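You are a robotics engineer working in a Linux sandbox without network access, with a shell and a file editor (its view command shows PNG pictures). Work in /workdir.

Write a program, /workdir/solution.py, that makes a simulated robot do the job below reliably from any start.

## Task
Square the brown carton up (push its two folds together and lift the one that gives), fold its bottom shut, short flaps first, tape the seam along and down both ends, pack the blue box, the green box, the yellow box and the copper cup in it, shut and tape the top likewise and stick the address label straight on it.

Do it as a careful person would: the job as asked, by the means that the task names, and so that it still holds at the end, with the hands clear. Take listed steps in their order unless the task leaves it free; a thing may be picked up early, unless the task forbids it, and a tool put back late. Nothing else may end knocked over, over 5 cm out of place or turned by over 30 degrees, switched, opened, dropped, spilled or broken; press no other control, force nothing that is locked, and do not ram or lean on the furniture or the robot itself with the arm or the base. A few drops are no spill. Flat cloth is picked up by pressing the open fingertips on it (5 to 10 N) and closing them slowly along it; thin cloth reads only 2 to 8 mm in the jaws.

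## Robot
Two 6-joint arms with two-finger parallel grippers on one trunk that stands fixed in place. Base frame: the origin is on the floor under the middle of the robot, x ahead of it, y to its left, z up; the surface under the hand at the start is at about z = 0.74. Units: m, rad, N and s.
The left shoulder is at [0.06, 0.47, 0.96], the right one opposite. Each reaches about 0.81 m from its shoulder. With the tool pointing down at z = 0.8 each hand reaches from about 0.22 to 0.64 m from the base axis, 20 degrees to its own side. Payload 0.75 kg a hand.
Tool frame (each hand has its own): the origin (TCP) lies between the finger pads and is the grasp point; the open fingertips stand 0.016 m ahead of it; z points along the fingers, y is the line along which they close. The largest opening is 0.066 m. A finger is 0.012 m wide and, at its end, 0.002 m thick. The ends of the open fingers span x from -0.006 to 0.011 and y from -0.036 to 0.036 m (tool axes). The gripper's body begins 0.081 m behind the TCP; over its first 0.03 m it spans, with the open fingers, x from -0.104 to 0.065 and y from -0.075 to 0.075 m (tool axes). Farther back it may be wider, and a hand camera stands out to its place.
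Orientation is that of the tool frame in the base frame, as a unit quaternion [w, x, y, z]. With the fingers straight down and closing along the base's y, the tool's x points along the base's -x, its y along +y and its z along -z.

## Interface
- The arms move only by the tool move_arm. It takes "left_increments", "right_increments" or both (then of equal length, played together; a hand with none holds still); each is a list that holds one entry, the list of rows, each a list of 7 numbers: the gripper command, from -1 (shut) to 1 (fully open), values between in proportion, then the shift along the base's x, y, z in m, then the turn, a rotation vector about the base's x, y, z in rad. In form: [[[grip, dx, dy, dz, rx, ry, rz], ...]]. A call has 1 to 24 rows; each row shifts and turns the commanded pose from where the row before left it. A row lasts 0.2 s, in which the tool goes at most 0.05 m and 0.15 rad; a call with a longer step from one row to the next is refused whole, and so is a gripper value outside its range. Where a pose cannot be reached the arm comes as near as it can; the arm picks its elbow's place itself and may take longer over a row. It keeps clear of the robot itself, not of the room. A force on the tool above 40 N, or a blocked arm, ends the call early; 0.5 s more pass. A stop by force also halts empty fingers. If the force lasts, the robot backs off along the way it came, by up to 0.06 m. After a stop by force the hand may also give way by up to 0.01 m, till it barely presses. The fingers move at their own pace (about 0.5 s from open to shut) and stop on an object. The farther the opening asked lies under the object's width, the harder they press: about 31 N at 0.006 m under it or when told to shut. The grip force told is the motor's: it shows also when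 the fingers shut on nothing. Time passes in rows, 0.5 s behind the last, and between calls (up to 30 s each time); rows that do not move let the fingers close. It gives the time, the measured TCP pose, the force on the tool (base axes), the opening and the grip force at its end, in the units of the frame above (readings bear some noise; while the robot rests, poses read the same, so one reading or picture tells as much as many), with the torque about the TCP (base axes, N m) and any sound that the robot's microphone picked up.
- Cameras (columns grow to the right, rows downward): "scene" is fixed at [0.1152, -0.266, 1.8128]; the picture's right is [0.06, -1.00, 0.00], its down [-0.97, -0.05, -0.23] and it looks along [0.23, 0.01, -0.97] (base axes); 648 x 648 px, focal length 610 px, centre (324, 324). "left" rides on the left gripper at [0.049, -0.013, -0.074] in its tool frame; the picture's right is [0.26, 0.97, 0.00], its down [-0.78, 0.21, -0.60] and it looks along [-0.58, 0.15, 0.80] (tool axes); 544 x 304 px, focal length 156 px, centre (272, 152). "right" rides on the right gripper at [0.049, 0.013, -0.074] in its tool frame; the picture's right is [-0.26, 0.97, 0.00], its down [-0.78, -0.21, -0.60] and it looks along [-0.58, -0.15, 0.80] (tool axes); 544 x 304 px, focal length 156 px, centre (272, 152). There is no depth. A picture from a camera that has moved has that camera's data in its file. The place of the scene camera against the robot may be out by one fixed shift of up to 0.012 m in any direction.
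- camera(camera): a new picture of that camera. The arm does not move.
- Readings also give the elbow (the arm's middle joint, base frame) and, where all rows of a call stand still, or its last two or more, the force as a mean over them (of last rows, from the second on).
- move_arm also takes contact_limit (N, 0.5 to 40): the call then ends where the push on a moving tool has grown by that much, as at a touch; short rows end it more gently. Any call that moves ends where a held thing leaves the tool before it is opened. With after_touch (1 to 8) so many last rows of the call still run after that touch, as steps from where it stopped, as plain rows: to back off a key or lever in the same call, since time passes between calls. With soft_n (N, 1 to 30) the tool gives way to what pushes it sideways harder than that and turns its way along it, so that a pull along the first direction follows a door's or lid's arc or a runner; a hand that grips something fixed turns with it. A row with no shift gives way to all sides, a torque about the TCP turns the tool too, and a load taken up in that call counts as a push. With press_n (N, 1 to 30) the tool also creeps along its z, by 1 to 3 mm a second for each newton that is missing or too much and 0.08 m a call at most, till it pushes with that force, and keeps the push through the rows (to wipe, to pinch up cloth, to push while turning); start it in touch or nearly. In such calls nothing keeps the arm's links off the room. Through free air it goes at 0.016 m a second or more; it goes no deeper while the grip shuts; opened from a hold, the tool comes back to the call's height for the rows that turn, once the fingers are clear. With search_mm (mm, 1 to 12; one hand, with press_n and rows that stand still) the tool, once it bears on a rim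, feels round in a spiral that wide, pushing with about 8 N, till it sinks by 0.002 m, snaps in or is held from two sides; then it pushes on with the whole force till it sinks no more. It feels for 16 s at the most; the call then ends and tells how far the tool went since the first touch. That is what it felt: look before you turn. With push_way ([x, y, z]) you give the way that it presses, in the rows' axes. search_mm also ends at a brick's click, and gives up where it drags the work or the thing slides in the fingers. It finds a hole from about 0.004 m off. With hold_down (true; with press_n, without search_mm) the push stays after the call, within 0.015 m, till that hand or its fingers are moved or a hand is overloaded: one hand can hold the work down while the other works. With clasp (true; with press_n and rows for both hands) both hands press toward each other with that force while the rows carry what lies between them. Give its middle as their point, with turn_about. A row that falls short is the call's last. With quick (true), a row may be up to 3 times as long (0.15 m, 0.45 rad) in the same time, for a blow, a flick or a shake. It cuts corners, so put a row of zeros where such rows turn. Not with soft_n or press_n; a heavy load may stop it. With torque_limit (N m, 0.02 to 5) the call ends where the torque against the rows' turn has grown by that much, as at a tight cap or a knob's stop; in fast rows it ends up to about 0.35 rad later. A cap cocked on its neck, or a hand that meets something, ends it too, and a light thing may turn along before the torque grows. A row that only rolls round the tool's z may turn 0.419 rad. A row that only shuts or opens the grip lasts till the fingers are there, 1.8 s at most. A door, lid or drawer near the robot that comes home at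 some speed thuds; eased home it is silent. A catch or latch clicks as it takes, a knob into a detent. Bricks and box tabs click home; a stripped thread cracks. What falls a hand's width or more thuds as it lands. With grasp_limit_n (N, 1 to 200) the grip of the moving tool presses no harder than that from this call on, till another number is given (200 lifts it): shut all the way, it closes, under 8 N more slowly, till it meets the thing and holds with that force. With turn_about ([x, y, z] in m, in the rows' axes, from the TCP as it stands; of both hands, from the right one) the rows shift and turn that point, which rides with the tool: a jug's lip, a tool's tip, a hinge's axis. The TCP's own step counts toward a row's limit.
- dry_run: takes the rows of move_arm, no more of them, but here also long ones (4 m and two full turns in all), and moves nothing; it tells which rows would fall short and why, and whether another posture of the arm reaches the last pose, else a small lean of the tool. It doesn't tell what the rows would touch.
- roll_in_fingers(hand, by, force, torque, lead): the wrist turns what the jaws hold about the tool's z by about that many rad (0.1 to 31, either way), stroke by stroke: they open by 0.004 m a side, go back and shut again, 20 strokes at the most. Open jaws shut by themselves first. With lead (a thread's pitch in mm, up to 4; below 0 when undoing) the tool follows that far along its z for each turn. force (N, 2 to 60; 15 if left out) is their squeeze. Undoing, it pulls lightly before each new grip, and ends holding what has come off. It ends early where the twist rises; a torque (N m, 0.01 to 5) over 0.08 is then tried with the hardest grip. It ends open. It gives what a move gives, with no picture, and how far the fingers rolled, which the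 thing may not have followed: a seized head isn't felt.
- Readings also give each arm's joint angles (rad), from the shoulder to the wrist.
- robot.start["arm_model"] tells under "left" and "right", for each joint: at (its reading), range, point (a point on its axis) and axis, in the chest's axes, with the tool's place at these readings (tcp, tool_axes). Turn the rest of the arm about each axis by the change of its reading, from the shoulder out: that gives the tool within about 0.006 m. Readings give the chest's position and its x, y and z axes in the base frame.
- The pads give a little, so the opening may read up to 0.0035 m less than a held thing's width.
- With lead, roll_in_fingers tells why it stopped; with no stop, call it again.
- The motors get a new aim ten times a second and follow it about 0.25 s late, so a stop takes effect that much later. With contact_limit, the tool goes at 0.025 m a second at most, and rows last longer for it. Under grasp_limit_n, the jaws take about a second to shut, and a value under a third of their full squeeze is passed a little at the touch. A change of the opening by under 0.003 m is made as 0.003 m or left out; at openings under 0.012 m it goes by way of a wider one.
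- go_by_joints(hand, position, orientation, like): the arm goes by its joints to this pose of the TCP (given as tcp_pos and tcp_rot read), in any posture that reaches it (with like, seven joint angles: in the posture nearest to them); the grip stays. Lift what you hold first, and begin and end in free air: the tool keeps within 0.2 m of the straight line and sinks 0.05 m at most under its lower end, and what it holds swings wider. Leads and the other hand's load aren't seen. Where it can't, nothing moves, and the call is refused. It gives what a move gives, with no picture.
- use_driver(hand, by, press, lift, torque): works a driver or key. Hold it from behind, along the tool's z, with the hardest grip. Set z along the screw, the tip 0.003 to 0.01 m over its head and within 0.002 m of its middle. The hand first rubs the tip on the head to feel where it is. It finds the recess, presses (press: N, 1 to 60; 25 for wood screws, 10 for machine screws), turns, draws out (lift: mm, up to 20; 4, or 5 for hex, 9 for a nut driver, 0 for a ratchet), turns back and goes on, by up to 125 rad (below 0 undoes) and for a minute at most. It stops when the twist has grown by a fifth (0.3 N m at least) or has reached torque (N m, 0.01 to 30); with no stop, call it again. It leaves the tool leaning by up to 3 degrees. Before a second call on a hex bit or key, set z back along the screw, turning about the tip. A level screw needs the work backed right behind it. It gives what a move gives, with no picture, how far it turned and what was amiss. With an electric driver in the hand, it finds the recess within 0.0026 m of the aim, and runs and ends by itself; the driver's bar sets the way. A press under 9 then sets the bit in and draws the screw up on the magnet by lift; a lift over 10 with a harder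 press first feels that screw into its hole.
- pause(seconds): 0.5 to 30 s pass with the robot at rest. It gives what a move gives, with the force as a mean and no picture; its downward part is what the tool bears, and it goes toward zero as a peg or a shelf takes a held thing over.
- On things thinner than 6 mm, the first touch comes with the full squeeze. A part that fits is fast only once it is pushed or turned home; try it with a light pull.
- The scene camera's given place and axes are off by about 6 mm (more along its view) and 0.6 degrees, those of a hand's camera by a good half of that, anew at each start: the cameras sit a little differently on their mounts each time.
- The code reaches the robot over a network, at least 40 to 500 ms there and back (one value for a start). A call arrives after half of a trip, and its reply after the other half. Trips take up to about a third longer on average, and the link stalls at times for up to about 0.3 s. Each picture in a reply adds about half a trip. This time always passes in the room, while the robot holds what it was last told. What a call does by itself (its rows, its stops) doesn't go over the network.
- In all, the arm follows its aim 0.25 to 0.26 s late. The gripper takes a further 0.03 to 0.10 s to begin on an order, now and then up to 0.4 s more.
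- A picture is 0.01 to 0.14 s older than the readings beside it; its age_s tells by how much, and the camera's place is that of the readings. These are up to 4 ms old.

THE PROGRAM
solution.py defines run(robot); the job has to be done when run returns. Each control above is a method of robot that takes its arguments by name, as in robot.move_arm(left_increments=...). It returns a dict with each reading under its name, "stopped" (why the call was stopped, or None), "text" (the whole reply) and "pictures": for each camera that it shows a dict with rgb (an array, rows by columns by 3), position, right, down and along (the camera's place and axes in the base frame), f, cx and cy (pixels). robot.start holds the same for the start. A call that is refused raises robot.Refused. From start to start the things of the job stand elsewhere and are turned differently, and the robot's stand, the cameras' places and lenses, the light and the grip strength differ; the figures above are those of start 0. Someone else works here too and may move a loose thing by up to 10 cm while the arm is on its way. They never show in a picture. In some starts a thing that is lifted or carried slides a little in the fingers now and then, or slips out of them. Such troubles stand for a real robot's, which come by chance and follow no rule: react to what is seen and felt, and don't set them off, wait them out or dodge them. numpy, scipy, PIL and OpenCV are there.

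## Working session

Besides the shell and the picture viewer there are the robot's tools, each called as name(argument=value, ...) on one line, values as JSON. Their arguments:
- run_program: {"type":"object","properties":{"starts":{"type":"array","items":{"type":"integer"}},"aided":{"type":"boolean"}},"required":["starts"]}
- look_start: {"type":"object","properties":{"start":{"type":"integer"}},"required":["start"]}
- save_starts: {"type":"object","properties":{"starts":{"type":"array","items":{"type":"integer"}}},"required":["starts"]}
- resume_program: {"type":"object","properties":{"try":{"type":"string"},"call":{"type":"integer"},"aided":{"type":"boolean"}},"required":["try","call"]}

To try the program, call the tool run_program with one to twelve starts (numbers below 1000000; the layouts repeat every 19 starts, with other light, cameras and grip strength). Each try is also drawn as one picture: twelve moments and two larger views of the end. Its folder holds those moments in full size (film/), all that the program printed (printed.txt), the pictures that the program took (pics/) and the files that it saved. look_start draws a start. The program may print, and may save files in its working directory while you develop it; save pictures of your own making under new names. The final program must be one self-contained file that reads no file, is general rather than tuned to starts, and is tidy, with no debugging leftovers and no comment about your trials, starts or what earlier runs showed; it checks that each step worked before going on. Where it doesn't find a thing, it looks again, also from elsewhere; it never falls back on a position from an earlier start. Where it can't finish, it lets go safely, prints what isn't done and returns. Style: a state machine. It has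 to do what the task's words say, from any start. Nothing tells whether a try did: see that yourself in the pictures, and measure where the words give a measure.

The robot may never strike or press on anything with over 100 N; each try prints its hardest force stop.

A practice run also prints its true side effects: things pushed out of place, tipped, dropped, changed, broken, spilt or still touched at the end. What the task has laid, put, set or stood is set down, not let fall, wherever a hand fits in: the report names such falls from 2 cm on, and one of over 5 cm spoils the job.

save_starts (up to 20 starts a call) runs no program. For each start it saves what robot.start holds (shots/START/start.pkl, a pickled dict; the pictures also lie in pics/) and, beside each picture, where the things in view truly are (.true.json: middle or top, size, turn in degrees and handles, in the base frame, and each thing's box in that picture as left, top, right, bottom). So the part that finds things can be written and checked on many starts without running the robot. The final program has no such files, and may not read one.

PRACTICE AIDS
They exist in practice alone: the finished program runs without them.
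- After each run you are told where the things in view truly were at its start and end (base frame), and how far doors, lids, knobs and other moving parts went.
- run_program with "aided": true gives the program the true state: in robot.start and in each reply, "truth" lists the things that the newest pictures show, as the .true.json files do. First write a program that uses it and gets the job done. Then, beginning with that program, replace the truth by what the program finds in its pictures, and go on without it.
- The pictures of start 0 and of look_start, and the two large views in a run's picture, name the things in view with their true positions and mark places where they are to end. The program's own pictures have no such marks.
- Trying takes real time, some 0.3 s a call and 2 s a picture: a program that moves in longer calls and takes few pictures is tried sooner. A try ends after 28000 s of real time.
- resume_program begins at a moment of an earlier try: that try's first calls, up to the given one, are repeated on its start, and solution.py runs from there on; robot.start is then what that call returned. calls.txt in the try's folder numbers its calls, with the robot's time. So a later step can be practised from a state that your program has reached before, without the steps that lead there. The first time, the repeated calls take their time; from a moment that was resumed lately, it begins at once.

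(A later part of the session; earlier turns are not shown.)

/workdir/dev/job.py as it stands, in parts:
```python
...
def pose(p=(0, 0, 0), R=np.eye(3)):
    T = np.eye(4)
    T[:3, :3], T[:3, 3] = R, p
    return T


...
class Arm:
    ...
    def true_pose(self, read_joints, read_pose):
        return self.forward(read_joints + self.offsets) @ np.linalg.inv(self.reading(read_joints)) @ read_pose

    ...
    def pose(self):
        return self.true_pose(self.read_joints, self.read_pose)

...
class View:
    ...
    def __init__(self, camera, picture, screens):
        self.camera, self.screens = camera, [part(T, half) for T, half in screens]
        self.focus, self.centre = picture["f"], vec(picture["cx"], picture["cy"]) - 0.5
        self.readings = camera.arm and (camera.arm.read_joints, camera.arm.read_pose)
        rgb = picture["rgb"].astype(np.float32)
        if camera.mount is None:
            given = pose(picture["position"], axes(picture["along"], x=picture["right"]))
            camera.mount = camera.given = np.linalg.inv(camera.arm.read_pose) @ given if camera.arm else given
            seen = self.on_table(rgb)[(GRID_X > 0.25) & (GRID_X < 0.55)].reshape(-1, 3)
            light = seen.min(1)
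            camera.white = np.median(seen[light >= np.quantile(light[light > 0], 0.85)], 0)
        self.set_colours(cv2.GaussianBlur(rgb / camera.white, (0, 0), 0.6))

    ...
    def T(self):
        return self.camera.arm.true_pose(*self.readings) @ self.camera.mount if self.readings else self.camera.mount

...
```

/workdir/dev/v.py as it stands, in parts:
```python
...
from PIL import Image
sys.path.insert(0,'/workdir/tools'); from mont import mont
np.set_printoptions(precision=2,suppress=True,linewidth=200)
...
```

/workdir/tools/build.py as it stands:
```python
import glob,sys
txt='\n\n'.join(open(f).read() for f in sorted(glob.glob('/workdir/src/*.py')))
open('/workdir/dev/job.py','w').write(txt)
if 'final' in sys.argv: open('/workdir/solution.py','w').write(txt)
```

```bash
cd /workdir; python3 - <<'E'
import sys; sys.path.insert(0,'/workdir/tools'); from sub import *
sub('45', """        self.readings = camera.arm and (camera.arm.read_joints, camera.arm.read_pose)
""", """        self.readings, self.error = camera.arm and (camera.arm.read_joints, camera.arm.read_pose), pose()
""", """self.camera.arm.true_pose(*self.readings) @ self.camera.mount if""", """self.camera.arm.true_pose(*self.readings) @ self.error @ self.camera.mount if""")
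E
diff -r /tmp/src_ctx21 src | head -400; grep -n "knob(" src/*.py | grep -o '"[a-z_]*"' | sort | uniq -c; grep -n "getattr\|setattr" src/*.py
```

```text
diff -r /tmp/src_ctx21/20_arm.py src/20_arm.py
3d2
< SIDES = ("left", "right")
29,32d27
< def best_of(choices):
<     return max(filter(None, choices), key=lambda choice: choice.score, default=None)
< 
< 
61c56
<         self.width = self.force = self.moment = None
---
>         self.width = self.force = None
diff -r /tmp/src_ctx21/30_body.py src/30_body.py
31d30
<             arm.moment = np.array(reply[arm.side + "_moment"])
135c134,135
<             if attempt and (miss < within or max(np.linalg.norm(np.cross(arm.force, axis)) for arm in goals) > HARD_PUSH):
---
>             pushing = max(np.linalg.norm(np.cross(arm.force, axis)) for arm in goals) > HARD_PUSH
>             if attempt and (miss < within or pushing):
138c138
<         if miss > 0.012:
---
>         if miss > (0.012 if pushing else 0.018):
diff -r /tmp/src_ctx21/40_things.py src/40_things.py
40c40
<     It is missed if a hand did not find it at its place, and stuck if no hand could get at it."""
---
>     It is missed from when a hand does not find it at its place till one grips it, and stuck if no hand could get at it."""
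96c96
< HANDLE_HALF, ROLL_HALF, ROLLER_HALF = vec(0.0645, 0.01, 0.0145), vec(0.054, 0.054, 0.024), vec(0.012, 0.012, 0.026)
---
> HANDLE_HALF, ROLL_HALF = vec(0.0645, 0.01, 0.0145), vec(0.054, 0.054, 0.024)
184a185
>     missed = stuck = False
diff -r /tmp/src_ctx21/45_seeing.py src/45_seeing.py
6a7,8
> # How far (px) from where it is expected an edge is sought, in the rounds of a fit.
> NEAR, WIDE = (10, 5, 3), (40, 25, 15, 10, 5, 3, 3)
53c55,58
<         self.rgb = cv2.GaussianBlur(rgb / camera.white, (0, 0), 0.6)
---
>         self.set_colours(cv2.GaussianBlur(rgb / camera.white, (0, 0), 0.6))
> 
>     def set_colours(self, rgb):
>         self.rgb = np.float32(rgb)
64a70,73
>     def takes_in(self, thing):
>         pixels = self.project(corners(thing.boxes()))
>         return ((pixels > 0) & (pixels < self.rgb.shape[1::-1])).all()
> 
186c195
< def adjust(views, things, knobs, others=(), reaches=(10, 5, 3)):
---
> def adjust(views, things, knobs, others=(), reaches=NEAR):
diff -r /tmp/src_ctx21/50_bench.py src/50_bench.py
60,61c60,61
<         """Fit the thing to the view; True if it is then seen where it is thought to be."""
<         adjust([view], [thing], [table_knob(thing), *knobs], self.known(thing))
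---
>         """Fit the thing to the view; True if it is then seen where it is thought to be. One that is missed may have fallen over."""
>         adjust([view], [thing], [table_knob(thing), *knobs], self.known(thing), WIDE if thing.missed and view.readings else NEAR)
63c63
<         return share > 0.55 and count > 12
---
>         return share > (0.35 if thing.missed else 0.55) and count > 12
87,93c87,100
<     def look_closely(self, arm, thing, within=0.012):
<         """Bring the thing's pose up to date with the camera of the hand that is over it. If that does not show it,
<         it has to be found from elsewhere, and that is then believed."""
<         before = thing.T
<         thing.missed = not self.locate(thing, self.look(arm), 0.13) and not thing.missed
<         if thing.missed or np.linalg.norm((thing.T - before)[:3, 3]) > within:
<             raise Setback(f"the {thing.name} is not where it was")
---
>     def approach(self, arm, thing, plan, opening):
>         """Bring the hand over the thing, the way that plan() chooses, till its camera finds the thing under it.
>         If that does not show it, it has to be found from elsewhere, and that is then believed."""
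>         for _ in range(4):
>             choice, before = plan(), thing.T
>             if choice is None:
>                 break
>             self.body.reach(arm, choice, opening, self.solids())
>             if not self.locate(thing, self.look(arm), 0.13) and not thing.missed:
>                 break
>             if np.linalg.norm((thing.T - before)[:3, 3]) < 0.012 and abs(turn_between(thing.T, before)) < (np.inf if thing.round else 0.2):
>                 return
>         thing.missed = True
>         raise Setback(f"the {thing.name} is not where the hand can get at it")
113c120,121
<             if (thing.missed or share < 0.5 and count > 25) and not self.locate(thing, view) and thing.missed:
---
>             found = (thing.missed or share < 0.5 and count > 25) and self.locate(thing, view)
>             if thing.missed and not (found and view.takes_in(thing)):
220a229,234
>     def find_fingers(self, arm, views):
>         """Learn where the hand's camera sits from the fingers, which alone stay dark through its views."""
>         blend = copy.copy(views[-1])
>         blend.set_colours(np.quantile([view.rgb for view in views], 0.8, axis=0))
>         adjust([blend], [Fingers(arm)], [pose_knob(self.cameras[arm], "mount", pose(), [0.006] * 3 + [0] * 3)], reaches=WIDE)
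> 
262,266c276,277
<             mine = []
<             for point in points:
<                 mine.append(self.peek(arm, point))
<                 if len(mine) <= 3:
<                     adjust(mine[-1:], [Fingers(arm)], [pose_knob(self.cameras[arm], "mount", pose(), [0.003] * 3 + [0] * 3)])
---
>             mine = [self.peek(arm, point) for point in points]
>             self.find_fingers(arm, mine)
diff -r /tmp/src_ctx21/55_items.py src/55_items.py
50a51,55
> def holds(arm, item):
>     """It may have been taken upright or lying on its side."""
>     return 2 * item.half[2] - 0.008 < arm.width < 2 * item.half[1] + 0.008
> 
> 
52c57
<     if abs(arm.width - 2 * item.half[1]) > 0.008:
---
>     if not holds(arm, item):
58c63
<     body, solids = bench.body, bench.solids(item)
---
>     body, solids, opening = bench.body, bench.solids(item), open_for(item)
60,64c65
<     choice = arm.choose(descents(item.T @ grip[None]), 0, solids, open_for(item), (way,))
<     if choice is None:
<         raise Setback(f"the {item.name} is out of reach")
<     body.reach(arm, choice, open_for(item), solids + item.boxes())
<     bench.look_closely(arm, item)
---
>     bench.approach(arm, item, lambda: arm.choose(descents(item.T @ grip[None]), 0, solids, opening, (way,)), opening)
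70c71
<     arm.held = item, as_held(item, grip)
---
>     arm.held, item.missed = (item, as_held(item, grip)), False
124c125
<     if arm.held and abs(arm.width - 2 * arm.held[0].half[1]) > 0.008:
---
>     if arm.held and not holds(arm, arm.held[0]):
190c191
<     solids, (grips, costs) = bench.solids(bench.carton, *bench.items) + extra, any_grips(item)
---
>     solids, (grips, _) = bench.solids(bench.carton, *bench.items) + extra, any_grips(item)
diff -r /tmp/src_ctx21/60_turning.py src/60_turning.py
155,156c155,156
< def lay_on_side(bench):
<     """Roll the carton, between both hands, from its legs onto a long wall, with its open end towards the robot."""
---
> def plan_rolling(bench):
>     """The carton's path from its legs onto a long wall, with its open end towards the robot, and how both hands keep to it."""
179c179,185
<     path, plan = best[1:]
---
>     return best[1:]
> 
> 
> def lay_on_side(bench):
>     """Roll the carton over between both hands. Where that cannot be done or has failed, first slide it to a better place."""
>     carton, now = bench.carton, bearing(bench.carton.T[:3, 0])
>     path, plan = (None, None) if carton.stuck else plan_rolling(bench)
181,183c187,191
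<         goal = resting(0.37, -0.2, now + wrap(rad(-44) - now, math.pi), BOTTOM_UP)
<         if not slide(bench, body.right, carton, goal):
<             raise Setback("there is no room to turn the carton over")
---
>         goal = resting(CHANCE.uniform(0.35, 0.39), CHANCE.uniform(-0.2, -0.16), now + wrap(rad(-44) - now, math.pi), BOTTOM_UP)
>         if not clear_one(bench, swept(carton, slide_path(carton, goal), {})):
>             carton.stuck = False
>             if not slide(bench, bench.body.right, carton, goal):
>                 raise Setback("there is no room to turn the carton over")
184a193
>         carton.stuck = True
185a195
>         carton.stuck = False
diff -r /tmp/src_ctx21/65_taping.py src/65_taping.py
105,111c105,109
<     for looked in (False, True):
<         choice = plan_gun(arm, gun, bench.solids(gun))
<         if choice is None:
<             raise Setback("the tape gun is out of reach")
<         body.reach(arm, choice, GUN_OPENING, bench.solids())
<         if not looked:
<             bench.look_closely(arm, gun, 0.03)
---
>     bench.approach(arm, gun, lambda: plan_gun(arm, gun, bench.solids(gun)), GUN_OPENING)
>     choice = plan_gun(arm, gun, bench.solids(gun))
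>     if choice is None:
>         raise Setback("the tape gun is out of reach")
>     body.reach(arm, choice, GUN_OPENING, bench.solids())
117c115,116
<     gun.home, gun.T, arm.load = gun.T if gun.home is None else gun.home, None, gun_balls(gun_in_hand(rad(75)))
---
>     gun.home, gun.T, gun.missed = gun.T if gun.home is None else gun.home, None, False
>     arm.load = gun_balls(gun_in_hand(rad(75)))
diff -r /tmp/src_ctx21/90_job.py src/90_job.py
135c135
<         self.steps_done += 1
---
>         self.steps_done, bench.gun.missed = self.steps_done + 1, False
      1 "angle"
      1 "base"
      1 "error"
      3 "mount"
      1 "offsets"
src/30_body.py:37:            reply = getattr(self.robot, control)(**arguments)
src/45_seeing.py:173:    return Knob(lambda values: setattr(owner, name, expected + values.reshape(np.shape(expected))),
src/45_seeing.py:174:                np.atleast_1d(getattr(owner, name) - expected), np.atleast_1d(spread))
src/45_seeing.py:184:    present = np.linalg.inv(frame) @ getattr(owner, name)
src/45_seeing.py:187:    return Knob(lambda values: setattr(owner, name, frame @ pose(values[:3], turn(values[3:])) @ start),
src/90_job.py:23:                state = getattr(self, state)()
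```

```bash
cd /workdir; cat src/60_turning.py; cat src/90_job.py
```

```text
# ---------------------------------------------------------------- moving and turning the carton

CLASP_FORCE = 8
PINCH_OPENING = 0.05


def tilt_of(T):
    return math.acos(np.clip(T[2, 2], -1, 1))


def carton_path(carton, goal, held, hop, late=0.0):
    """Poses of the carton, led by its point held, to the goal. If it is to rest on another face there, the edge
    between the two faces is drawn to its last place while that point rises over it; then it rolls over this edge.
    The share late of the drawing is left for the roll."""
    start = carton.T
    down, new_down = -start[2, :3], -goal[2, :3]
    rolls = abs(down @ new_down) < 0.5
    edge, axis, peak = held, X, 0.0
    if rolls:
        points = corners(carton.shape())
        edge, axis = sum(d * (points @ d).max() for d in (down, new_down)), goal[:3, :3] @ np.cross(new_down, down)
        peak = math.atan2((edge - held) @ new_down, (edge - held) @ down)
    first, last, yaw = apply(start, edge), apply(goal, edge), wrap(bearing(start[:3, 0]) - bearing(goal[:3, 0]))

    def rolled(angle):
        return swung(goal, last, axis * (angle - math.pi / 2)) if rolls else goal

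    path = [start]
    for part in np.linspace(0, 1, 2 + int(max(peak / 0.18, abs(yaw) / 0.25, np.linalg.norm(last - first) / 0.04))):
        to_go = 1 - part ** (2 if rolls else 1)
        path.append(moved(swung(rolled(peak * part), last, Z * yaw * to_go), flat(first - last) * (late + (1 - late) * to_go) + Z * hop))
    if rolls:
        path += [moved(rolled(peak + (math.pi / 2 - peak) * part), flat(first - last) * late * (1 - part) + Z * (hop + (0.003 - hop) * part))
                 for part in (0.25, 0.5, 0.75, 1)]
    return np.array(path + [goal])


def clear_path(carton, path, solids):
    """Least distance between the carton, all along the path, and the solids; a tight start is allowed for."""
    lacking = max(0.007 - solids.gap(placed(path[0], carton.shape())), 0)
    return lacking + solids.gap([box for T in path[1:] for box in placed(T, carton.shape())])


def flap_grips(arm, carton, flap):
    """Tool poses in the carton's frame that pinch the edge of the long flap with this frame, and their costs."""
    own, grips, costs = Solids(carton.shape()), [], []
    for slant, place, flip in itertools.product(rad(np.arange(-60, 61, 15)), (-0.07, -0.035, 0, 0.035, 0.07), (1, -1)):
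        grips.append(flap @ pose((place, 0, FLAP - 0.01), axes(-Z * math.cos(slant) + X * math.sin(slant), y=flip * Y)))
        costs.append(0.15 * abs(slant) + 3 * abs(place))
    free = arm.hand_gap(np.array(grips), own, PINCH_OPENING) > 0.008
    return np.array(grips)[free], np.array(costs)[free]


def plan_pinch(arm, carton, goal, solids, sides=(1, -1)):
    """How one hand takes a long flap and leads the carton to the goal, and the carton's path; None if it cannot.
    To be stood up, it is taken by its upper flap, which bends outwards under the load."""
    lying, end, plans = carton.way in (ON_FRONT, ON_BACK), carton.upper_end, []
    for side in [int(np.sign(carton.T[2, 1]))] if lying else sides:
        path = carton_path(carton, goal, LONG_HINGE * vec(0, side, end), 0.01 if lying else 0.002)
        if clear_path(carton, path, solids) > 0.004:
            flap = carton.flap(True, end, side) @ pose(R=turn(X * end * rad(-12) * lying))
            grips, costs = flap_grips(arm, carton, flap)
            away = pose(flap[:3, 2] * 0.04)
            choice = arm.choose(np.concatenate([[path[0] @ away], path, [goal @ away]])[None] @ grips[:, None], costs, solids, PINCH_OPENING)
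            plans += [(choice, path)] if choice else []
    return max(plans, key=lambda plan: plan[0].score, default=None)


def pinch_and_lead(bench, arm, choice, goal):
    body = bench.body
    body.reach(arm, choice, PINCH_OPENING, bench.solids())
    bench.confirm(bench.carton)
    body.go({arm: choice.poses[1]}, pace=0.012, fix=2, within=0.0015)
    body.grip(arm, 0)
    if arm.width < 0.0008:
        raise Setback("the flap is not between the fingers")
    bench.carton.last_move = (bench.carton.T, goal)
    for T in choice.poses[2:-1]:
        body.go({arm: T}, pace=0.015, fix=1, within=0.002)
    bench.carton.T = goal
    body.grip(arm, PINCH_OPENING)
    body.go({arm: choice.poses[-1]}, fix=1, within=0.005)


def true_up(bench):
    """Shear the standing tube back to square by one of its long walls; the other stays put on the table."""
    carton, solids = bench.carton, bench.solids(bench.carton)
    skew = X * INNER_WIDTH * math.cos(carton.angle)
    for arm, side in itertools.product(bench.body.arms[::-1], (-1, 1)):
        plan = plan_pinch(arm, carton, carton.T @ pose(-side * skew), solids, [side])
        if plan:
            pinch_and_lead(bench, arm, plan[0], carton.T @ pose(skew * (side < 0)))
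            carton.angle = SQUARE
            return
    raise Setback("the carton stands askew")


def clasp_grips(arm, carton, held):
    """Tool poses in the carton's frame that press on an end wall in line with the point held, and their costs.
    The edge of one pad does the pressing, since only the pads grip; the other finger reaches past the wall's rim."""
    own, wall = Solids(carton.shape()), carton.wall(False, np.sign(carton.T[1, 0] * arm.shoulder[1]))
    out, spot = wall[:3, 1], apply(wall, Y * CARD / 2) + held
    grips, costs = [], []
    for round_, skew, slant, finger in itertools.product(rad(np.arange(0, 360, 15)), rad([22, 32, 42]), rad([-20, 0, 20]), (1, -1)):
        rim = turn(out * round_) @ Z
        R = axes(-out * math.cos(skew) - rim * math.sin(skew), y=finger * (out * math.sin(skew) - rim * math.cos(skew))) @ turn(Y * slant)
        pad = FINGERTIP + vec(-0.006 * np.sign(round(R[:, 0] @ out, 3)), finger * FULL_OPENING / 2, 0)
        grips.append(pose(spot - R @ pad, R))
        past = [apply(swung(grips[-1], spot, out * lag), pad * vec(1, -1, 1)) for lag in rad([-15, 15])]
        costs.append(0.3 * abs(slant) + 0.3 * abs(skew - rad(32)) if own.distance(np.array(past)).min() > 0.016 else np.inf)
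    free = (arm.hand_gap(np.array(grips), own, FULL_OPENING) > 0.008) & np.isfinite(costs)
    return np.array(grips)[free], np.array(costs)[free], out


def plan_clasp(arm, grips, path, solids):
    """How one hand keeps to one of its clasp grips all along the carton's path."""
    grips, costs, out = grips
    apart = pose(out * 0.045)
    return arm.choose(np.concatenate([[path[0] @ apart], path, [path[-1] @ apart]])[None] @ grips[:, None], costs, solids, FULL_OPENING)


def clasp_and_lead(bench, plan, path):
    body, carton = bench.body, bench.carton

    def outwards(arm, T):
        return T[:3, 0] * np.sign(T[1, 0] * arm.shoulder[1])

    for arm, choice in plan.items():
        body.reach(arm, choice, FULL_OPENING, bench.solids())
    bench.confirm(carton)
    for gap, pace in ((0.015, 0.015), (0.003, 0.005)):
        body.go({arm: moved(choice.poses[1], gap * outwards(arm, path[0])) for arm, choice in plan.items()}, pace=pace, fix=2, within=0.002)
    carton.last_move, T = (path[0], path[-1]), path[0]
    try:
        body.play({arm: np.tile(arm.aim, (8, 1, 1)) for arm in plan}, press_n=CLASP_FORCE, clasp=True)
        body.clasp({arm: choice.poses[2] for arm, choice in plan.items()}, CLASP_FORCE, 0.0025)
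        for i, T in enumerate(path[2:], 3):
            for half in (0, 1):
                body.clasp({arm: between(*choice.poses[i - 1:i + 1], 2)[half] for arm, choice in plan.items()}, CLASP_FORCE, 0.005)
            if rad(20) < tilt_of(T) < rad(60) and tilt_of(bench.seen_near(T)) < tilt_of(T) - rad(17):
                raise Setback("the carton has slipped between the hands")
        carton.T = path[-1]
    finally:
        body.rebase(*plan)
        body.shift({arm: outwards(arm, T) * 0.045 for arm in plan}, pace=0.005)
    body.go({arm: choice.poses[-1] for arm, choice in plan.items()}, pace=0.01, fix=2, within=0.004)


def swept(carton, path, plan):
    """The boxes that the carton and the arms take up on their way."""
    return ([box for T in path for box in placed(T, carton.shape())]
            + [box for arm, choice in plan.items() for q in choice.joints for box in arm.boxes(q)])


def plan_rolling(bench):
    """The carton's path from its legs onto a long wall, with its open end towards the robot, and how both hands keep to it."""
    body, carton, solids = bench.body, bench.carton, bench.lasting()
    now, goals, best = bearing(carton.T[:3, 0]), [], (0, None, None)
    for x, y, yaw in itertools.product(np.arange(0.33, 0.5, 0.02), np.arange(-0.26, -0.11, 0.03), rad([-45, -55, -65, -75, -88])):
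        both = [resting(x, y, now + wrap(yaw - now, math.pi), way) for way in (ON_FRONT, ON_BACK)]
        goals.append(max(both, key=lambda T: T[0, 2]))
    goals.sort(key=lambda T: np.linalg.norm(T[:2, 3] - carton.T[:2, 3]) + 0.1 * abs(wrap(bearing(T[:3, 0]) - now)))
    held = goals[0][2, :3] * 0.045 + carton.T[2, :3] * 0.022
    grips = {arm: clasp_grips(arm, carton, held) for arm in body.arms}
    for late, goal in itertools.product((0, 0.3, 0.55), goals):
        if best[0] > (0.3 if late else 0.6):
            break
        path, lying = carton_path(carton, goal, held, 0.008, late), carton.as_if(goal)
        room = clear_path(carton, path, solids)
        fallen_back = min(apply(T, -Z * BOTTOM_UP[1])[0] for T in path if tilt_of(T) < rad(36))
        if room < 0.004 or fallen_back < bench.near_edge + 0.03 or corners(lying.boxes())[:, 0].min() < bench.near_edge - 0.03:
            continue
        plan = {body.left: plan_clasp(body.left, grips[body.left], path, solids)}
        if least_score(plan.values()) > best[0]:
            plan[body.right] = plan_clasp(body.right, grips[body.right], path, solids)
        score = min(least_score(plan.values()), room / 0.02)
        if score > best[0] and any(plan_pinch(body.right, lying, T, solids) for T in standing_near(lying, UPRIGHT)):
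            best = score, path, plan
    return best[1:]


def lay_on_side(bench):
    """Roll the carton over between both hands. Where that cannot be done or has failed, first slide it to a better place."""
    carton, now = bench.carton, bearing(bench.carton.T[:3, 0])
    path, plan = (None, None) if carton.stuck else plan_rolling(bench)
    if plan is None:
        goal = resting(CHANCE.uniform(0.35, 0.39), CHANCE.uniform(-0.2, -0.16), now + wrap(rad(-44) - now, math.pi), BOTTOM_UP)
        if not clear_one(bench, swept(carton, slide_path(carton, goal), {})):
            carton.stuck = False
            if not slide(bench, bench.body.right, carton, goal):
                raise Setback("there is no room to turn the carton over")
    elif not clear_one(bench, swept(carton, path, plan)):
        carton.stuck = True
        clasp_and_lead(bench, plan, path)
        carton.stuck = False


def standing_near(carton, way):
    """Poses near by in which the lying carton could be stood up."""
    x, y = carton.T[:2, 3]
    return [resting(x + dx, y + dy, bearing(carton.T[:3, 0]) + spin, way)
            for dx, dy, spin in itertools.product((-0.03, 0, -0.06, 0.03, 0.06), (0, -0.04, 0.04), rad([0, 20, -20])) if x + dx > 0.33]


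def best_places(bench, way, yaws, worth, leftmost):
    """Poses in which the carton could rest that way with its seam at the yaws (degrees), and their worth.
    The best come first: those that are near and amid other good ones."""
    carton, solids = bench.carton, bench.lasting()
    now = bearing(carton.T[:3, 0])
    spans = np.arange(max(0.32, bench.near_edge + 0.08), 0.5, 0.02), np.arange(-0.3, leftmost, 0.02), rad(yaws)
    poses = [resting(x, y, now + wrap(yaw - now, math.pi), way) for x, y, yaw in itertools.product(*spans)]
    scores = np.array([max(worth(carton.as_if(T), solids), 0) if solids.gap(placed(T, carton.shape())) > 0.012 else 0 for T in poses])
    around = uniform_filter(scores.reshape([len(span) for span in spans]), 3, mode=("constant", "constant", "nearest")).ravel()
    rank = np.minimum(scores, around) - np.array([np.linalg.norm(T[:2, 3] - carton.T[:2, 3]) for T in poses]) / 2
    return [(scores[i], poses[i]) for i in np.argsort(-rank) if scores[i] > 0]


def bring(bench, way, yaws, worth, leftmost=-0.05):
    """True if the carton rests that way where worth(carton, solids) is good enough; if not, take a step towards that."""
    body, carton, solids = bench.body, bench.carton, bench.lasting()
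    present = worth(carton, solids) if carton.way == way else -np.inf
    if present > 0.45:
        return True
    if {carton.way, way} == {BOTTOM_UP, UPRIGHT}:
        lay_on_side(bench)
        return False
    anywhere = [(0, T) for T in standing_near(carton, way) if carton.way != way]
    for score, goal in best_places(bench, way, yaws, worth, leftmost) + anywhere:
        if present > max(score - 0.2, 0):
            return True
        if carton.shut:
            if slide(bench, body.right, carton, goal):
                return False
            continue
        for arm in (body.right, body.left):
            plan = plan_pinch(arm, carton, goal, solids)
            if plan and plan[0].score > 0.3:
                choice, path = plan
                if not clear_one(bench, swept(carton, path, {arm: choice})):
                    pinch_and_lead(bench, arm, choice, goal)
                return False
    raise Setback("the carton cannot be brought to a place to work at")
# ---------------------------------------------------------------- the job

STEPS = ["square the carton", "fold and tape the bottom", "pack the carton", "fold and tape the top", "stick the label on",
         "put the tape gun back"]
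MOST_VISITS, MOST_SETBACKS = 24, 25


class Job:
    """The state machine. Each state looks, does what is still missing and names the next state."""

    def __init__(self, robot):
        self.body = Body(robot)
        self.bench = Bench(self.body)
        self.trued = self.tidied = self.steps_done = 0

    def run(self):
        state, visits, setbacks = "survey", Counter(), 0
        while state != "done":
            visits[state, self.steps_done] += 1
            if visits[state, self.steps_done] > MOST_VISITS or setbacks > MOST_SETBACKS:
                return self.give_up()
            try:
                state = getattr(self, state)()
            except Exception as setback:
                print(f"{state}: {setback}")
                setbacks += 1
                state = self.recover(state)
        print("The carton is packed, taped and labelled.")

    def survey(self):
        self.bench.survey()
        return "square"

    def square(self):
        bench, carton = self.bench, self.bench.carton
        bench.refresh()
        if deg(carton.angle) > RAISED:
            self.steps_done = 1
            return "fold_short"
        plan = squaring_place(bench, bench.lasting())
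        if plan is None:
            raise Setback("there is no room to square the carton")
        room = squaring_room(bench, plan)
        if store_one(bench, items_in(bench, room + [WORK_AREA]), room + [WORK_AREA]):
            return "square"
        if any(draw_nearer(bench, item) for item in bench.items if not item.round and taking_score(bench, item) < 0):
            return "square"
        if items_in(bench, room):
            plan = squaring_place(bench, bench.solids(carton))
        if plan is None:
            clear_one(bench, room)
        elif plan.place is carton.T:
            raise_walls(bench, plan)
        elif not shift_carton(bench, plan.place):
            raise Setback("the carton cannot be drawn to its place")
        return "square"

    def labelling_worth(self, carton, solids):
        shut = carton.as_if()
        shut.set_flaps(shut.short, SQUARE)
        shut.set_flaps(shut.long, SQUARE)
        return 0.3 + least_score(plan_label(self.body.left, self.bench.feeder, shut, solids))

    def sealing_worth(self, carton, solids):
        score = least_score(plan_long_flaps(self.body, carton, solids).values())
        if score > 0:
            score = min(score, least_score(plan_taping(self.body, carton, solids).values()))
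        if score > 0 and carton.rigid:
            score = min(score, max(self.labelling_worth(carton, solids), 0.3))
        return score

    def folding_worth(self, carton, solids):
        score = least_score(plan_short_flaps(self.body, carton, solids).values())
        return score if score < 0.5 else min(score, 0.5 + max(self.sealing_worth(carton, solids), 0) / 2)

    def fold_short(self):
        bench, carton = self.bench, self.bench.carton
        bench.refresh()
        if not bring(bench, UPRIGHT if carton.rigid else BOTTOM_UP, (-90, -80, -70, -54, -48, -42), self.folding_worth):
            return "fold_short"
        if not carton.rigid and abs(deg(carton.angle) - 90.5) > 4 + self.trued:
            self.trued += 1
            true_up(bench)
            return "fold_short"
        fold_short_flaps(bench, plan_short_flaps(self.body, carton, bench.lasting()))
        return "fold_long"

    def fold_long(self):
        bench, carton = self.bench, self.bench.carton
        bench.refresh()
        if carton.short[carton.upper_end, 1] < SQUARE:
            return "fold_short"
        if not bring(bench, UPRIGHT if carton.rigid else BOTTOM_UP, range(-54, -29, 4), self.sealing_worth):
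            return "fold_long"
        fold_long_flaps(bench, plan_long_flaps(self.body, carton, bench.lasting()))
        return "fetch_gun"

    def check_flaps(self):
        """Long flaps that have hardly been bent were jammed by the short ones."""
        bench = self.bench
        bench.park()
        if not bench.fit_flaps():
            bench.refresh()
        return "fold_long" if bench.carton.least_bend > rad(22) else "fold_short"

    def fetch_gun(self):
        take_gun(self.bench)
        return "tape"

    def tape(self):
        set_swing(self.bench)
        strip = Strip(self.bench)
        strip.up_the_wall()
        strip.along_the_top()
        strip.down_the_wall()
        strip.cut()
        return "return_gun"

    def return_gun(self):
        self.bench.park(self.body.left)
        lay_gun(self.bench)
        return "check_tape"

    def check_tape(self):
        bench, carton = self.bench, self.bench.carton
        bench.park()
        bench.fit_flaps()
        view = bench.refresh()
        if bench.gun.astray and self.tidied < 3:
            self.tidied += 1
            take_gun(bench)
            return "return_gun"
        if not seam_is_taped(view, carton) or min(tab_length(bench, arm) for arm in self.body.arms) < 0.03:
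            return "fold_long"
        self.steps_done, bench.gun.missed = self.steps_done + 1, False
        if carton.rigid:
            return "label"
        carton.rigid = True
        return "pack"

    def packing_worth(self, carton, solids):
        if carton.T[1, 3] > PACKING_LEFTMOST:
            return -np.inf
        return least_score(plan_packing(self.body.right, item, carton, solids) for item in make_items())

    def pack(self):
        bench = self.bench
        view = bench.refresh()
        if bench.carton.way == UPRIGHT and is_packed(bench, view, bench.items[0]):
            bench.items.pop(0)
        if not bench.items:
            self.steps_done = 3
            return "fold_short"
        if bench.items[0].stuck and bench.carton.way == UPRIGHT:
            return "give_way"
        if bring(bench, UPRIGHT, range(-30, 11, 8), self.packing_worth):
            pack(bench, bench.items[0])
        return "pack"

    def give_way(self):
        """Get the carton out of the way of the hand that is to take the next item, and put that within easy reach."""
        bench, item = self.bench, self.bench.items[0]
        bench.refresh()
        if not bring(bench, UPRIGHT, range(-60, 1, 30), lambda carton, _: taking_score(bench, item, carton.boxes()), leftmost=0.05):
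            return "give_way"
        if not store_one(bench, [item], [WORK_AREA]):
            make_room(bench, item, [WORK_AREA])
        item.stuck = False
        return "pack"

    def label(self):
        bench, carton = self.bench, self.bench.carton
        bench.refresh()
        if not bring(bench, UPRIGHT, range(-60, -29, 10), self.labelling_worth):
            return "label"
        taking, laying = plan_label(self.body.left, bench.feeder, carton, bench.solids(carton))
        take_label(bench, taking)
        lay_label(bench, laying)
        return "press_label"

    def press_label(self):
        bench = self.bench
        view = bench.refresh()
        bench.label.T = label_place(bench.carton)
        if not bench.refine(bench.label, view):
            return "label"
        press_label(bench)
        self.steps_done = 5
        return "finish"

    def finish(self):
        bench = self.bench
        bench.refresh()
        if not bench.gun.astray:
            return "done"
        take_gun(bench)
        lay_gun(bench)
        return "finish"

    def recover(self, state):
        """Free the hands after a setback, and name the state to go on with."""
        body, bench = self.body, self.bench
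        lifted = bench.gun.T is None and bench.gun.home is not None
        with_gun = lifted and holds_gun(body.right)
        if with_gun and state == "tape":
                body.back_off(body.right)
        if lifted and not with_gun:
            bench.gun.T, bench.gun.missed = bench.gun.home, True
        for arm in body.arms:
                let_go(bench, arm, keep=with_gun and arm is body.right)
        if lifted and state != "finish":
            return "return_gun" if with_gun else "check_tape"
        if with_gun:
                lay_gun(bench)
        return {"fold_long": "check_flaps", "fetch_gun": "check_flaps", "return_gun": "check_tape", "label": "press_label"}.get(state, state)

    def give_up(self):
            if self.recover("return_gun") == "return_gun":
                self.return_gun()
            self.bench.park()
        print("Not done:", "; ".join(STEPS[self.steps_done:]))


def run(robot):
    Job(robot).run()
```

```bash
cd /workdir; python3 tools/build.py >/dev/null; sed -n 1,70p runs/181_start218/log.txt | cut -c1-260; ls runs/181_start218 | head -80 | tr '\n' ' '; cat dev/v.py | head -60
```

```text
0 survey
99 square
    100 seen C(336,-103) y-105 r90 a2 s0,0,0,0 l0,0,0,0
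  > 100 take left green box
126 square
    130 seen C(336,-103) y-105 r90 a2 s0,0,0,0 l0,0,0,0
  > 130 take left blue box
  SETBACK 137 the blue box is not where the hand can get at it ['store_one', '<genexpr>', 'transfer', 'g', 'take', 'approach']
142 square
    146 seen C(336,-103) y-105 r90 a2 s0,0,0,0 l0,0,0,0
  > 146 take left blue box
171 square
    175 seen C(336,-103) y-105 r90 a2 s0,0,0,0 l0,0,0,0
197 square
    202 seen C(293,-102) y-93 r90 a2 s0,0,0,0 l0,0,0,0
  > 202 slide right carton
214 square
    218 seen C(338,-103) y-93 r90 a2 s0,0,0,0 l0,0,0,0
  > 218 raise_walls
296 square
    300 seen C(346,-90) y-92 r90 a93 s0,0,0,0 l0,0,-0,0
300 fold_short
    301 seen C(347,-90) y-92 r90 a93 s0,0,0,0 l-1,-0,-0,0
  > 301 pinch_and_lead right
336 fold_short
    340 seen C(337,-88) y-91 r0 a88 s0,0,0,0 l-2,1,0,1
375 fold_long
    381 seen C(337,-86) y-90 r0 a87 s90,90,0,0 l-3,1,0,0
  > 381 pinch_and_lead right
408 fold_long
    411 seen C(341,-222) y-46 r0 a89 s90,90,0,0 l-2,1,0,0
467 fetch_gun
480 tape
  Error 496 'View' object has no attribute 'error' ['up_the_wall', 'look', 'look', 'pose_knob']
Traceback (most recent call last):
  File "lite", line 22, in g
  File "job", line 2779, in tape
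  File "job", line 2417, in up_the_wall
  File "h", line 208, in look
  File "job", line 2340, in look
  File "job", line 1020, in pose_knob
AttributeError: 'View' object has no attribute 'error'

505 return_gun
524 check_tape
    528 seen C(333,-202) y-44 r0 a90 s90,90,0,0 l53,55,-2,10
528 fold_long
    529 seen C(333,-202) y-44 r0 a90 s90,90,0,0 l53,55,-3,10
543 fetch_gun
560 tape
  Error 574 'View' object has no attribute 'error' ['up_the_wall', 'look', 'look', 'pose_knob']
Traceback (most recent call last):
  File "lite", line 22, in g
  File "job", line 2779, in tape
  File "job", line 2417, in up_the_wall
  File "h", line 208, in look
  File "job", line 2340, in look
  File "job", line 1020, in pose_knob
AttributeError: 'View' object has no attribute 'error'

583 return_gun
602 check_tape
    606 seen C(331,-182) y-44 r0 a90 s90,90,0,0 l53,54,-4,11
606 fold_long
    607 seen C(331,-182) y-44 r0 a90 s90,90,0,0 l53,54,-4,11
623 fetch_gun
638 tape
  Error 653 'View' object has no attribute 'error' ['up_the_wall', 'look', 'look', 'pose_knob']
Traceback (most recent call last):
  File "lite", line 22, in g
calls.txt ck_0.pkl ck_126.pkl ck_142.pkl ck_171.pkl ck_197.pkl ck_214.pkl ck_296.pkl ck_300.pkl ck_336.pkl ck_375.pkl ck_408.pkl ck_467.pkl ck_480.pkl ck_505.pkl ck_524.pkl ck_528.pkl ck_543.pkl ck_560.pkl ck_583.pkl ck_602.pkl ck_606.pkl ck_623.pkl ck_638.pkl ck_662.pkl ck_681.pkl ck_685.pkl ck_688.pkl ck_689.pkl ck_692.pkl ck_693.pkl ck_696.pkl ck_697.pkl ck_700.pkl ck_701.pkl ck_704.pkl ck_705.pkl ck_708.pkl ck_709.pkl ck_712.pkl ck_713.pkl ck_716.pkl ck_717.pkl ck_720.pkl ck_721.pkl ck_724.pkl ck_725.pkl ck_728.pkl ck_729.pkl ck_732.pkl ck_733.pkl ck_736.pkl ck_737.pkl ck_740.pkl ck_741.pkl ck_744.pkl ck_745.pkl ck_748.pkl ck_749.pkl ck_752.pkl ck_753.pkl ck_756.pkl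 ck_757.pkl ck_760.pkl ck_761.pkl ck_764.pkl ck_99.pkl ck_sb137.pkl ck_sb496.pkl ck_sb574.pkl ck_sb653.pkl ck_sb686.pkl ck_sb690.pkl ck_sb694.pkl ck_sb698.pkl ck_sb702.pkl ck_sb706.pkl ck_sb710.pkl ck_sb714.pkl ck_sb718.pkl from job import *
import pickle,time,sys
from PIL import Image
sys.path.insert(0,'/workdir/tools'); from mont import mont
np.set_printoptions(precision=2,suppress=True,linewidth=200)
def mm(v): return ','.join(f'{x*1000:.1f}' for x in np.ravel(v))
def draw(view,things,scale=2,reach=3,others=()):
    im=cv2.resize((view.rgb*200).clip(0,255).astype(np.uint8),None,fx=scale,fy=scale,interpolation=cv2.INTER_CUBIC)
    for t in things:
        oth=[p for o in (*things,*others) if o is not t for p in o.parts()]
        for u in view.outline(t.parts(),oth)[2]: cv2.circle(im,tuple(np.int32((u+.5)*scale)),1,(255,0,255),-1)
        for u in view.edges(t.parts(),oth,reach).pixels: cv2.circle(im,tuple(np.int32((u+.5)*scale)),1,(0,255,0),-1)
    return im
def views_of(D):
    SIDES=("left","right"); arms={s:Arm(s) for s in SIDES}; cams={"scene":Camera(),**{s:Camera(arms[s]) for s in SIDES}}; V=[]
    for d in D:
        for s,a in arms.items(): a.read_joints=d['q'][s]; a.read_pose=d['T'][s]; a.opening=d['w'][s]
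        V.append(View(cams[d['cam']],d['P'],[ROBOT_PLATE]+[b for s,a in arms.items() if s!=d['cam'] for b in a.boxes()]))
    return arms,cams,V
def terr(t,Tt):
    n={'carton':'brown carton','tape gun':'red tape gun'}.get(t.name,t.name)
    if n not in Tt: return '-'
    off=90 if 'feeder' in n else 0
    return f"{t.name[:4]}({mm(t.T[:2,3]-Tt[n]['centre'][:2])};{deg(wrap(bearing(t.T[:3,0])-rad(Tt[n]['yaw']+off),math.pi)):.1f})"
def true_things(Tt):
    c=Tt['brown carton']; P={n:vec(*t['centre']) for n,t in Tt.items() if 'centre' in t}
    y0=rad(c['yaw']); C=Carton(angle=FLAT); C.T=resting(*c["centre"][:2],y0,ON_FRONT)
    nm={'brown carton':C.wall(True,-1),'brown carton back wall':C.wall(True,1),'brown carton left wall':C.wall(False,-1),'brown carton right wall':C.wall(False,1)}
    for w,l,s in(('front',1,-1),('back',1,1),('left',0,-1),('right',0,1)):
        for e,en in((BOTTOM,'bottom'),(TOP,'top')): nm[f'brown carton {w} {en} flap']=C.flap(bool(l),e,s)@pose(Z*FLAP/2)
    A=np.array([(C.T@T)[:3,3] for n,T in nm.items() if n in P]); B=np.array([P[n] for n in nm if n in P])
    a,b=A-A.mean(0),B-B.mean(0); th=math.atan2(np.cross(a,b)[:,2].sum(),(a*b)[:,:2].sum())
    C.T=moved(swung(C.T,A.mean(0),Z*th),flat(B.mean(0)-A.mean(0))); C.res=apply(np.linalg.inv(C.T),B)-np.array([T[:3,3] for n,T in nm.items() if n in P])
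    items=make_items()
    for i in items: i.T=i.at(*Tt[i.name]['centre'][:2],rad(Tt[i.name]['yaw']))
    F=Feeder(); t=Tt['label feeder']; F.T=F.at(*t['centre'][:2],rad(t['yaw']-90))
    G=Gun(); t=Tt['red tape gun']; G.T=G.at(*t['centre'][:2],rad(t['yaw']))
    return C,items,F,G
def mm(v): return ','.join(f'{x*1000:.0f}' for x in np.ravel(v))
def why(arm,path,solids,opening=None,load=NO_LOAD,fl=False):
    q,sp=arm.inverse(np.array(path),fl); q=np.unwrap(q,axis=0); g=arm.clearance(q,solids,opening,load)
    print(' spare',mm(sp),'\n gap',mm(g)); [print(f' q{i+1}',','.join(f'{v:.0f}' for v in deg(q[:,i]))) for i in(3,4,5)]
def off(run,n):
    import glob,pickle
    return pickle.load(open(glob.glob(f'/workdir/runs/{run}*/ck_{n}.pkl')[0],'rb'))[0]
def vj(s,k): return pickle.load(open(f'/tmp/vj_{s}_{k}.pkl','rb'))
def desc(w): print(' '.join(f"{t.name[:4]}({mm(t.T[:2,3])};{deg(bearing(t.T[:3,0])):.0f})" for t in w.known()),'edge',mm([w.near_edge]))
def cd(c): return f"({mm(c.T[:2,3])};{deg(bearing(c.T[:3,0])):.0f};way{c.way[0]};a{deg(c.angle):.0f})"
def sb(run,n):
    import glob,pickle
    return pickle.load(open(glob.glob(f'/workdir/runs/{run}*/ck_sb{n}.pkl')[0],'rb'))
def ctruth(truth): return [(k[13:],mm(t['centre']),t.get('yaw'),t.get('tilt')) for k,t in truth.items() if k=='brown carton' or 'wall' in k]
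def ff(v): return ','.join(f'{x:.0f}' for x in v)
```

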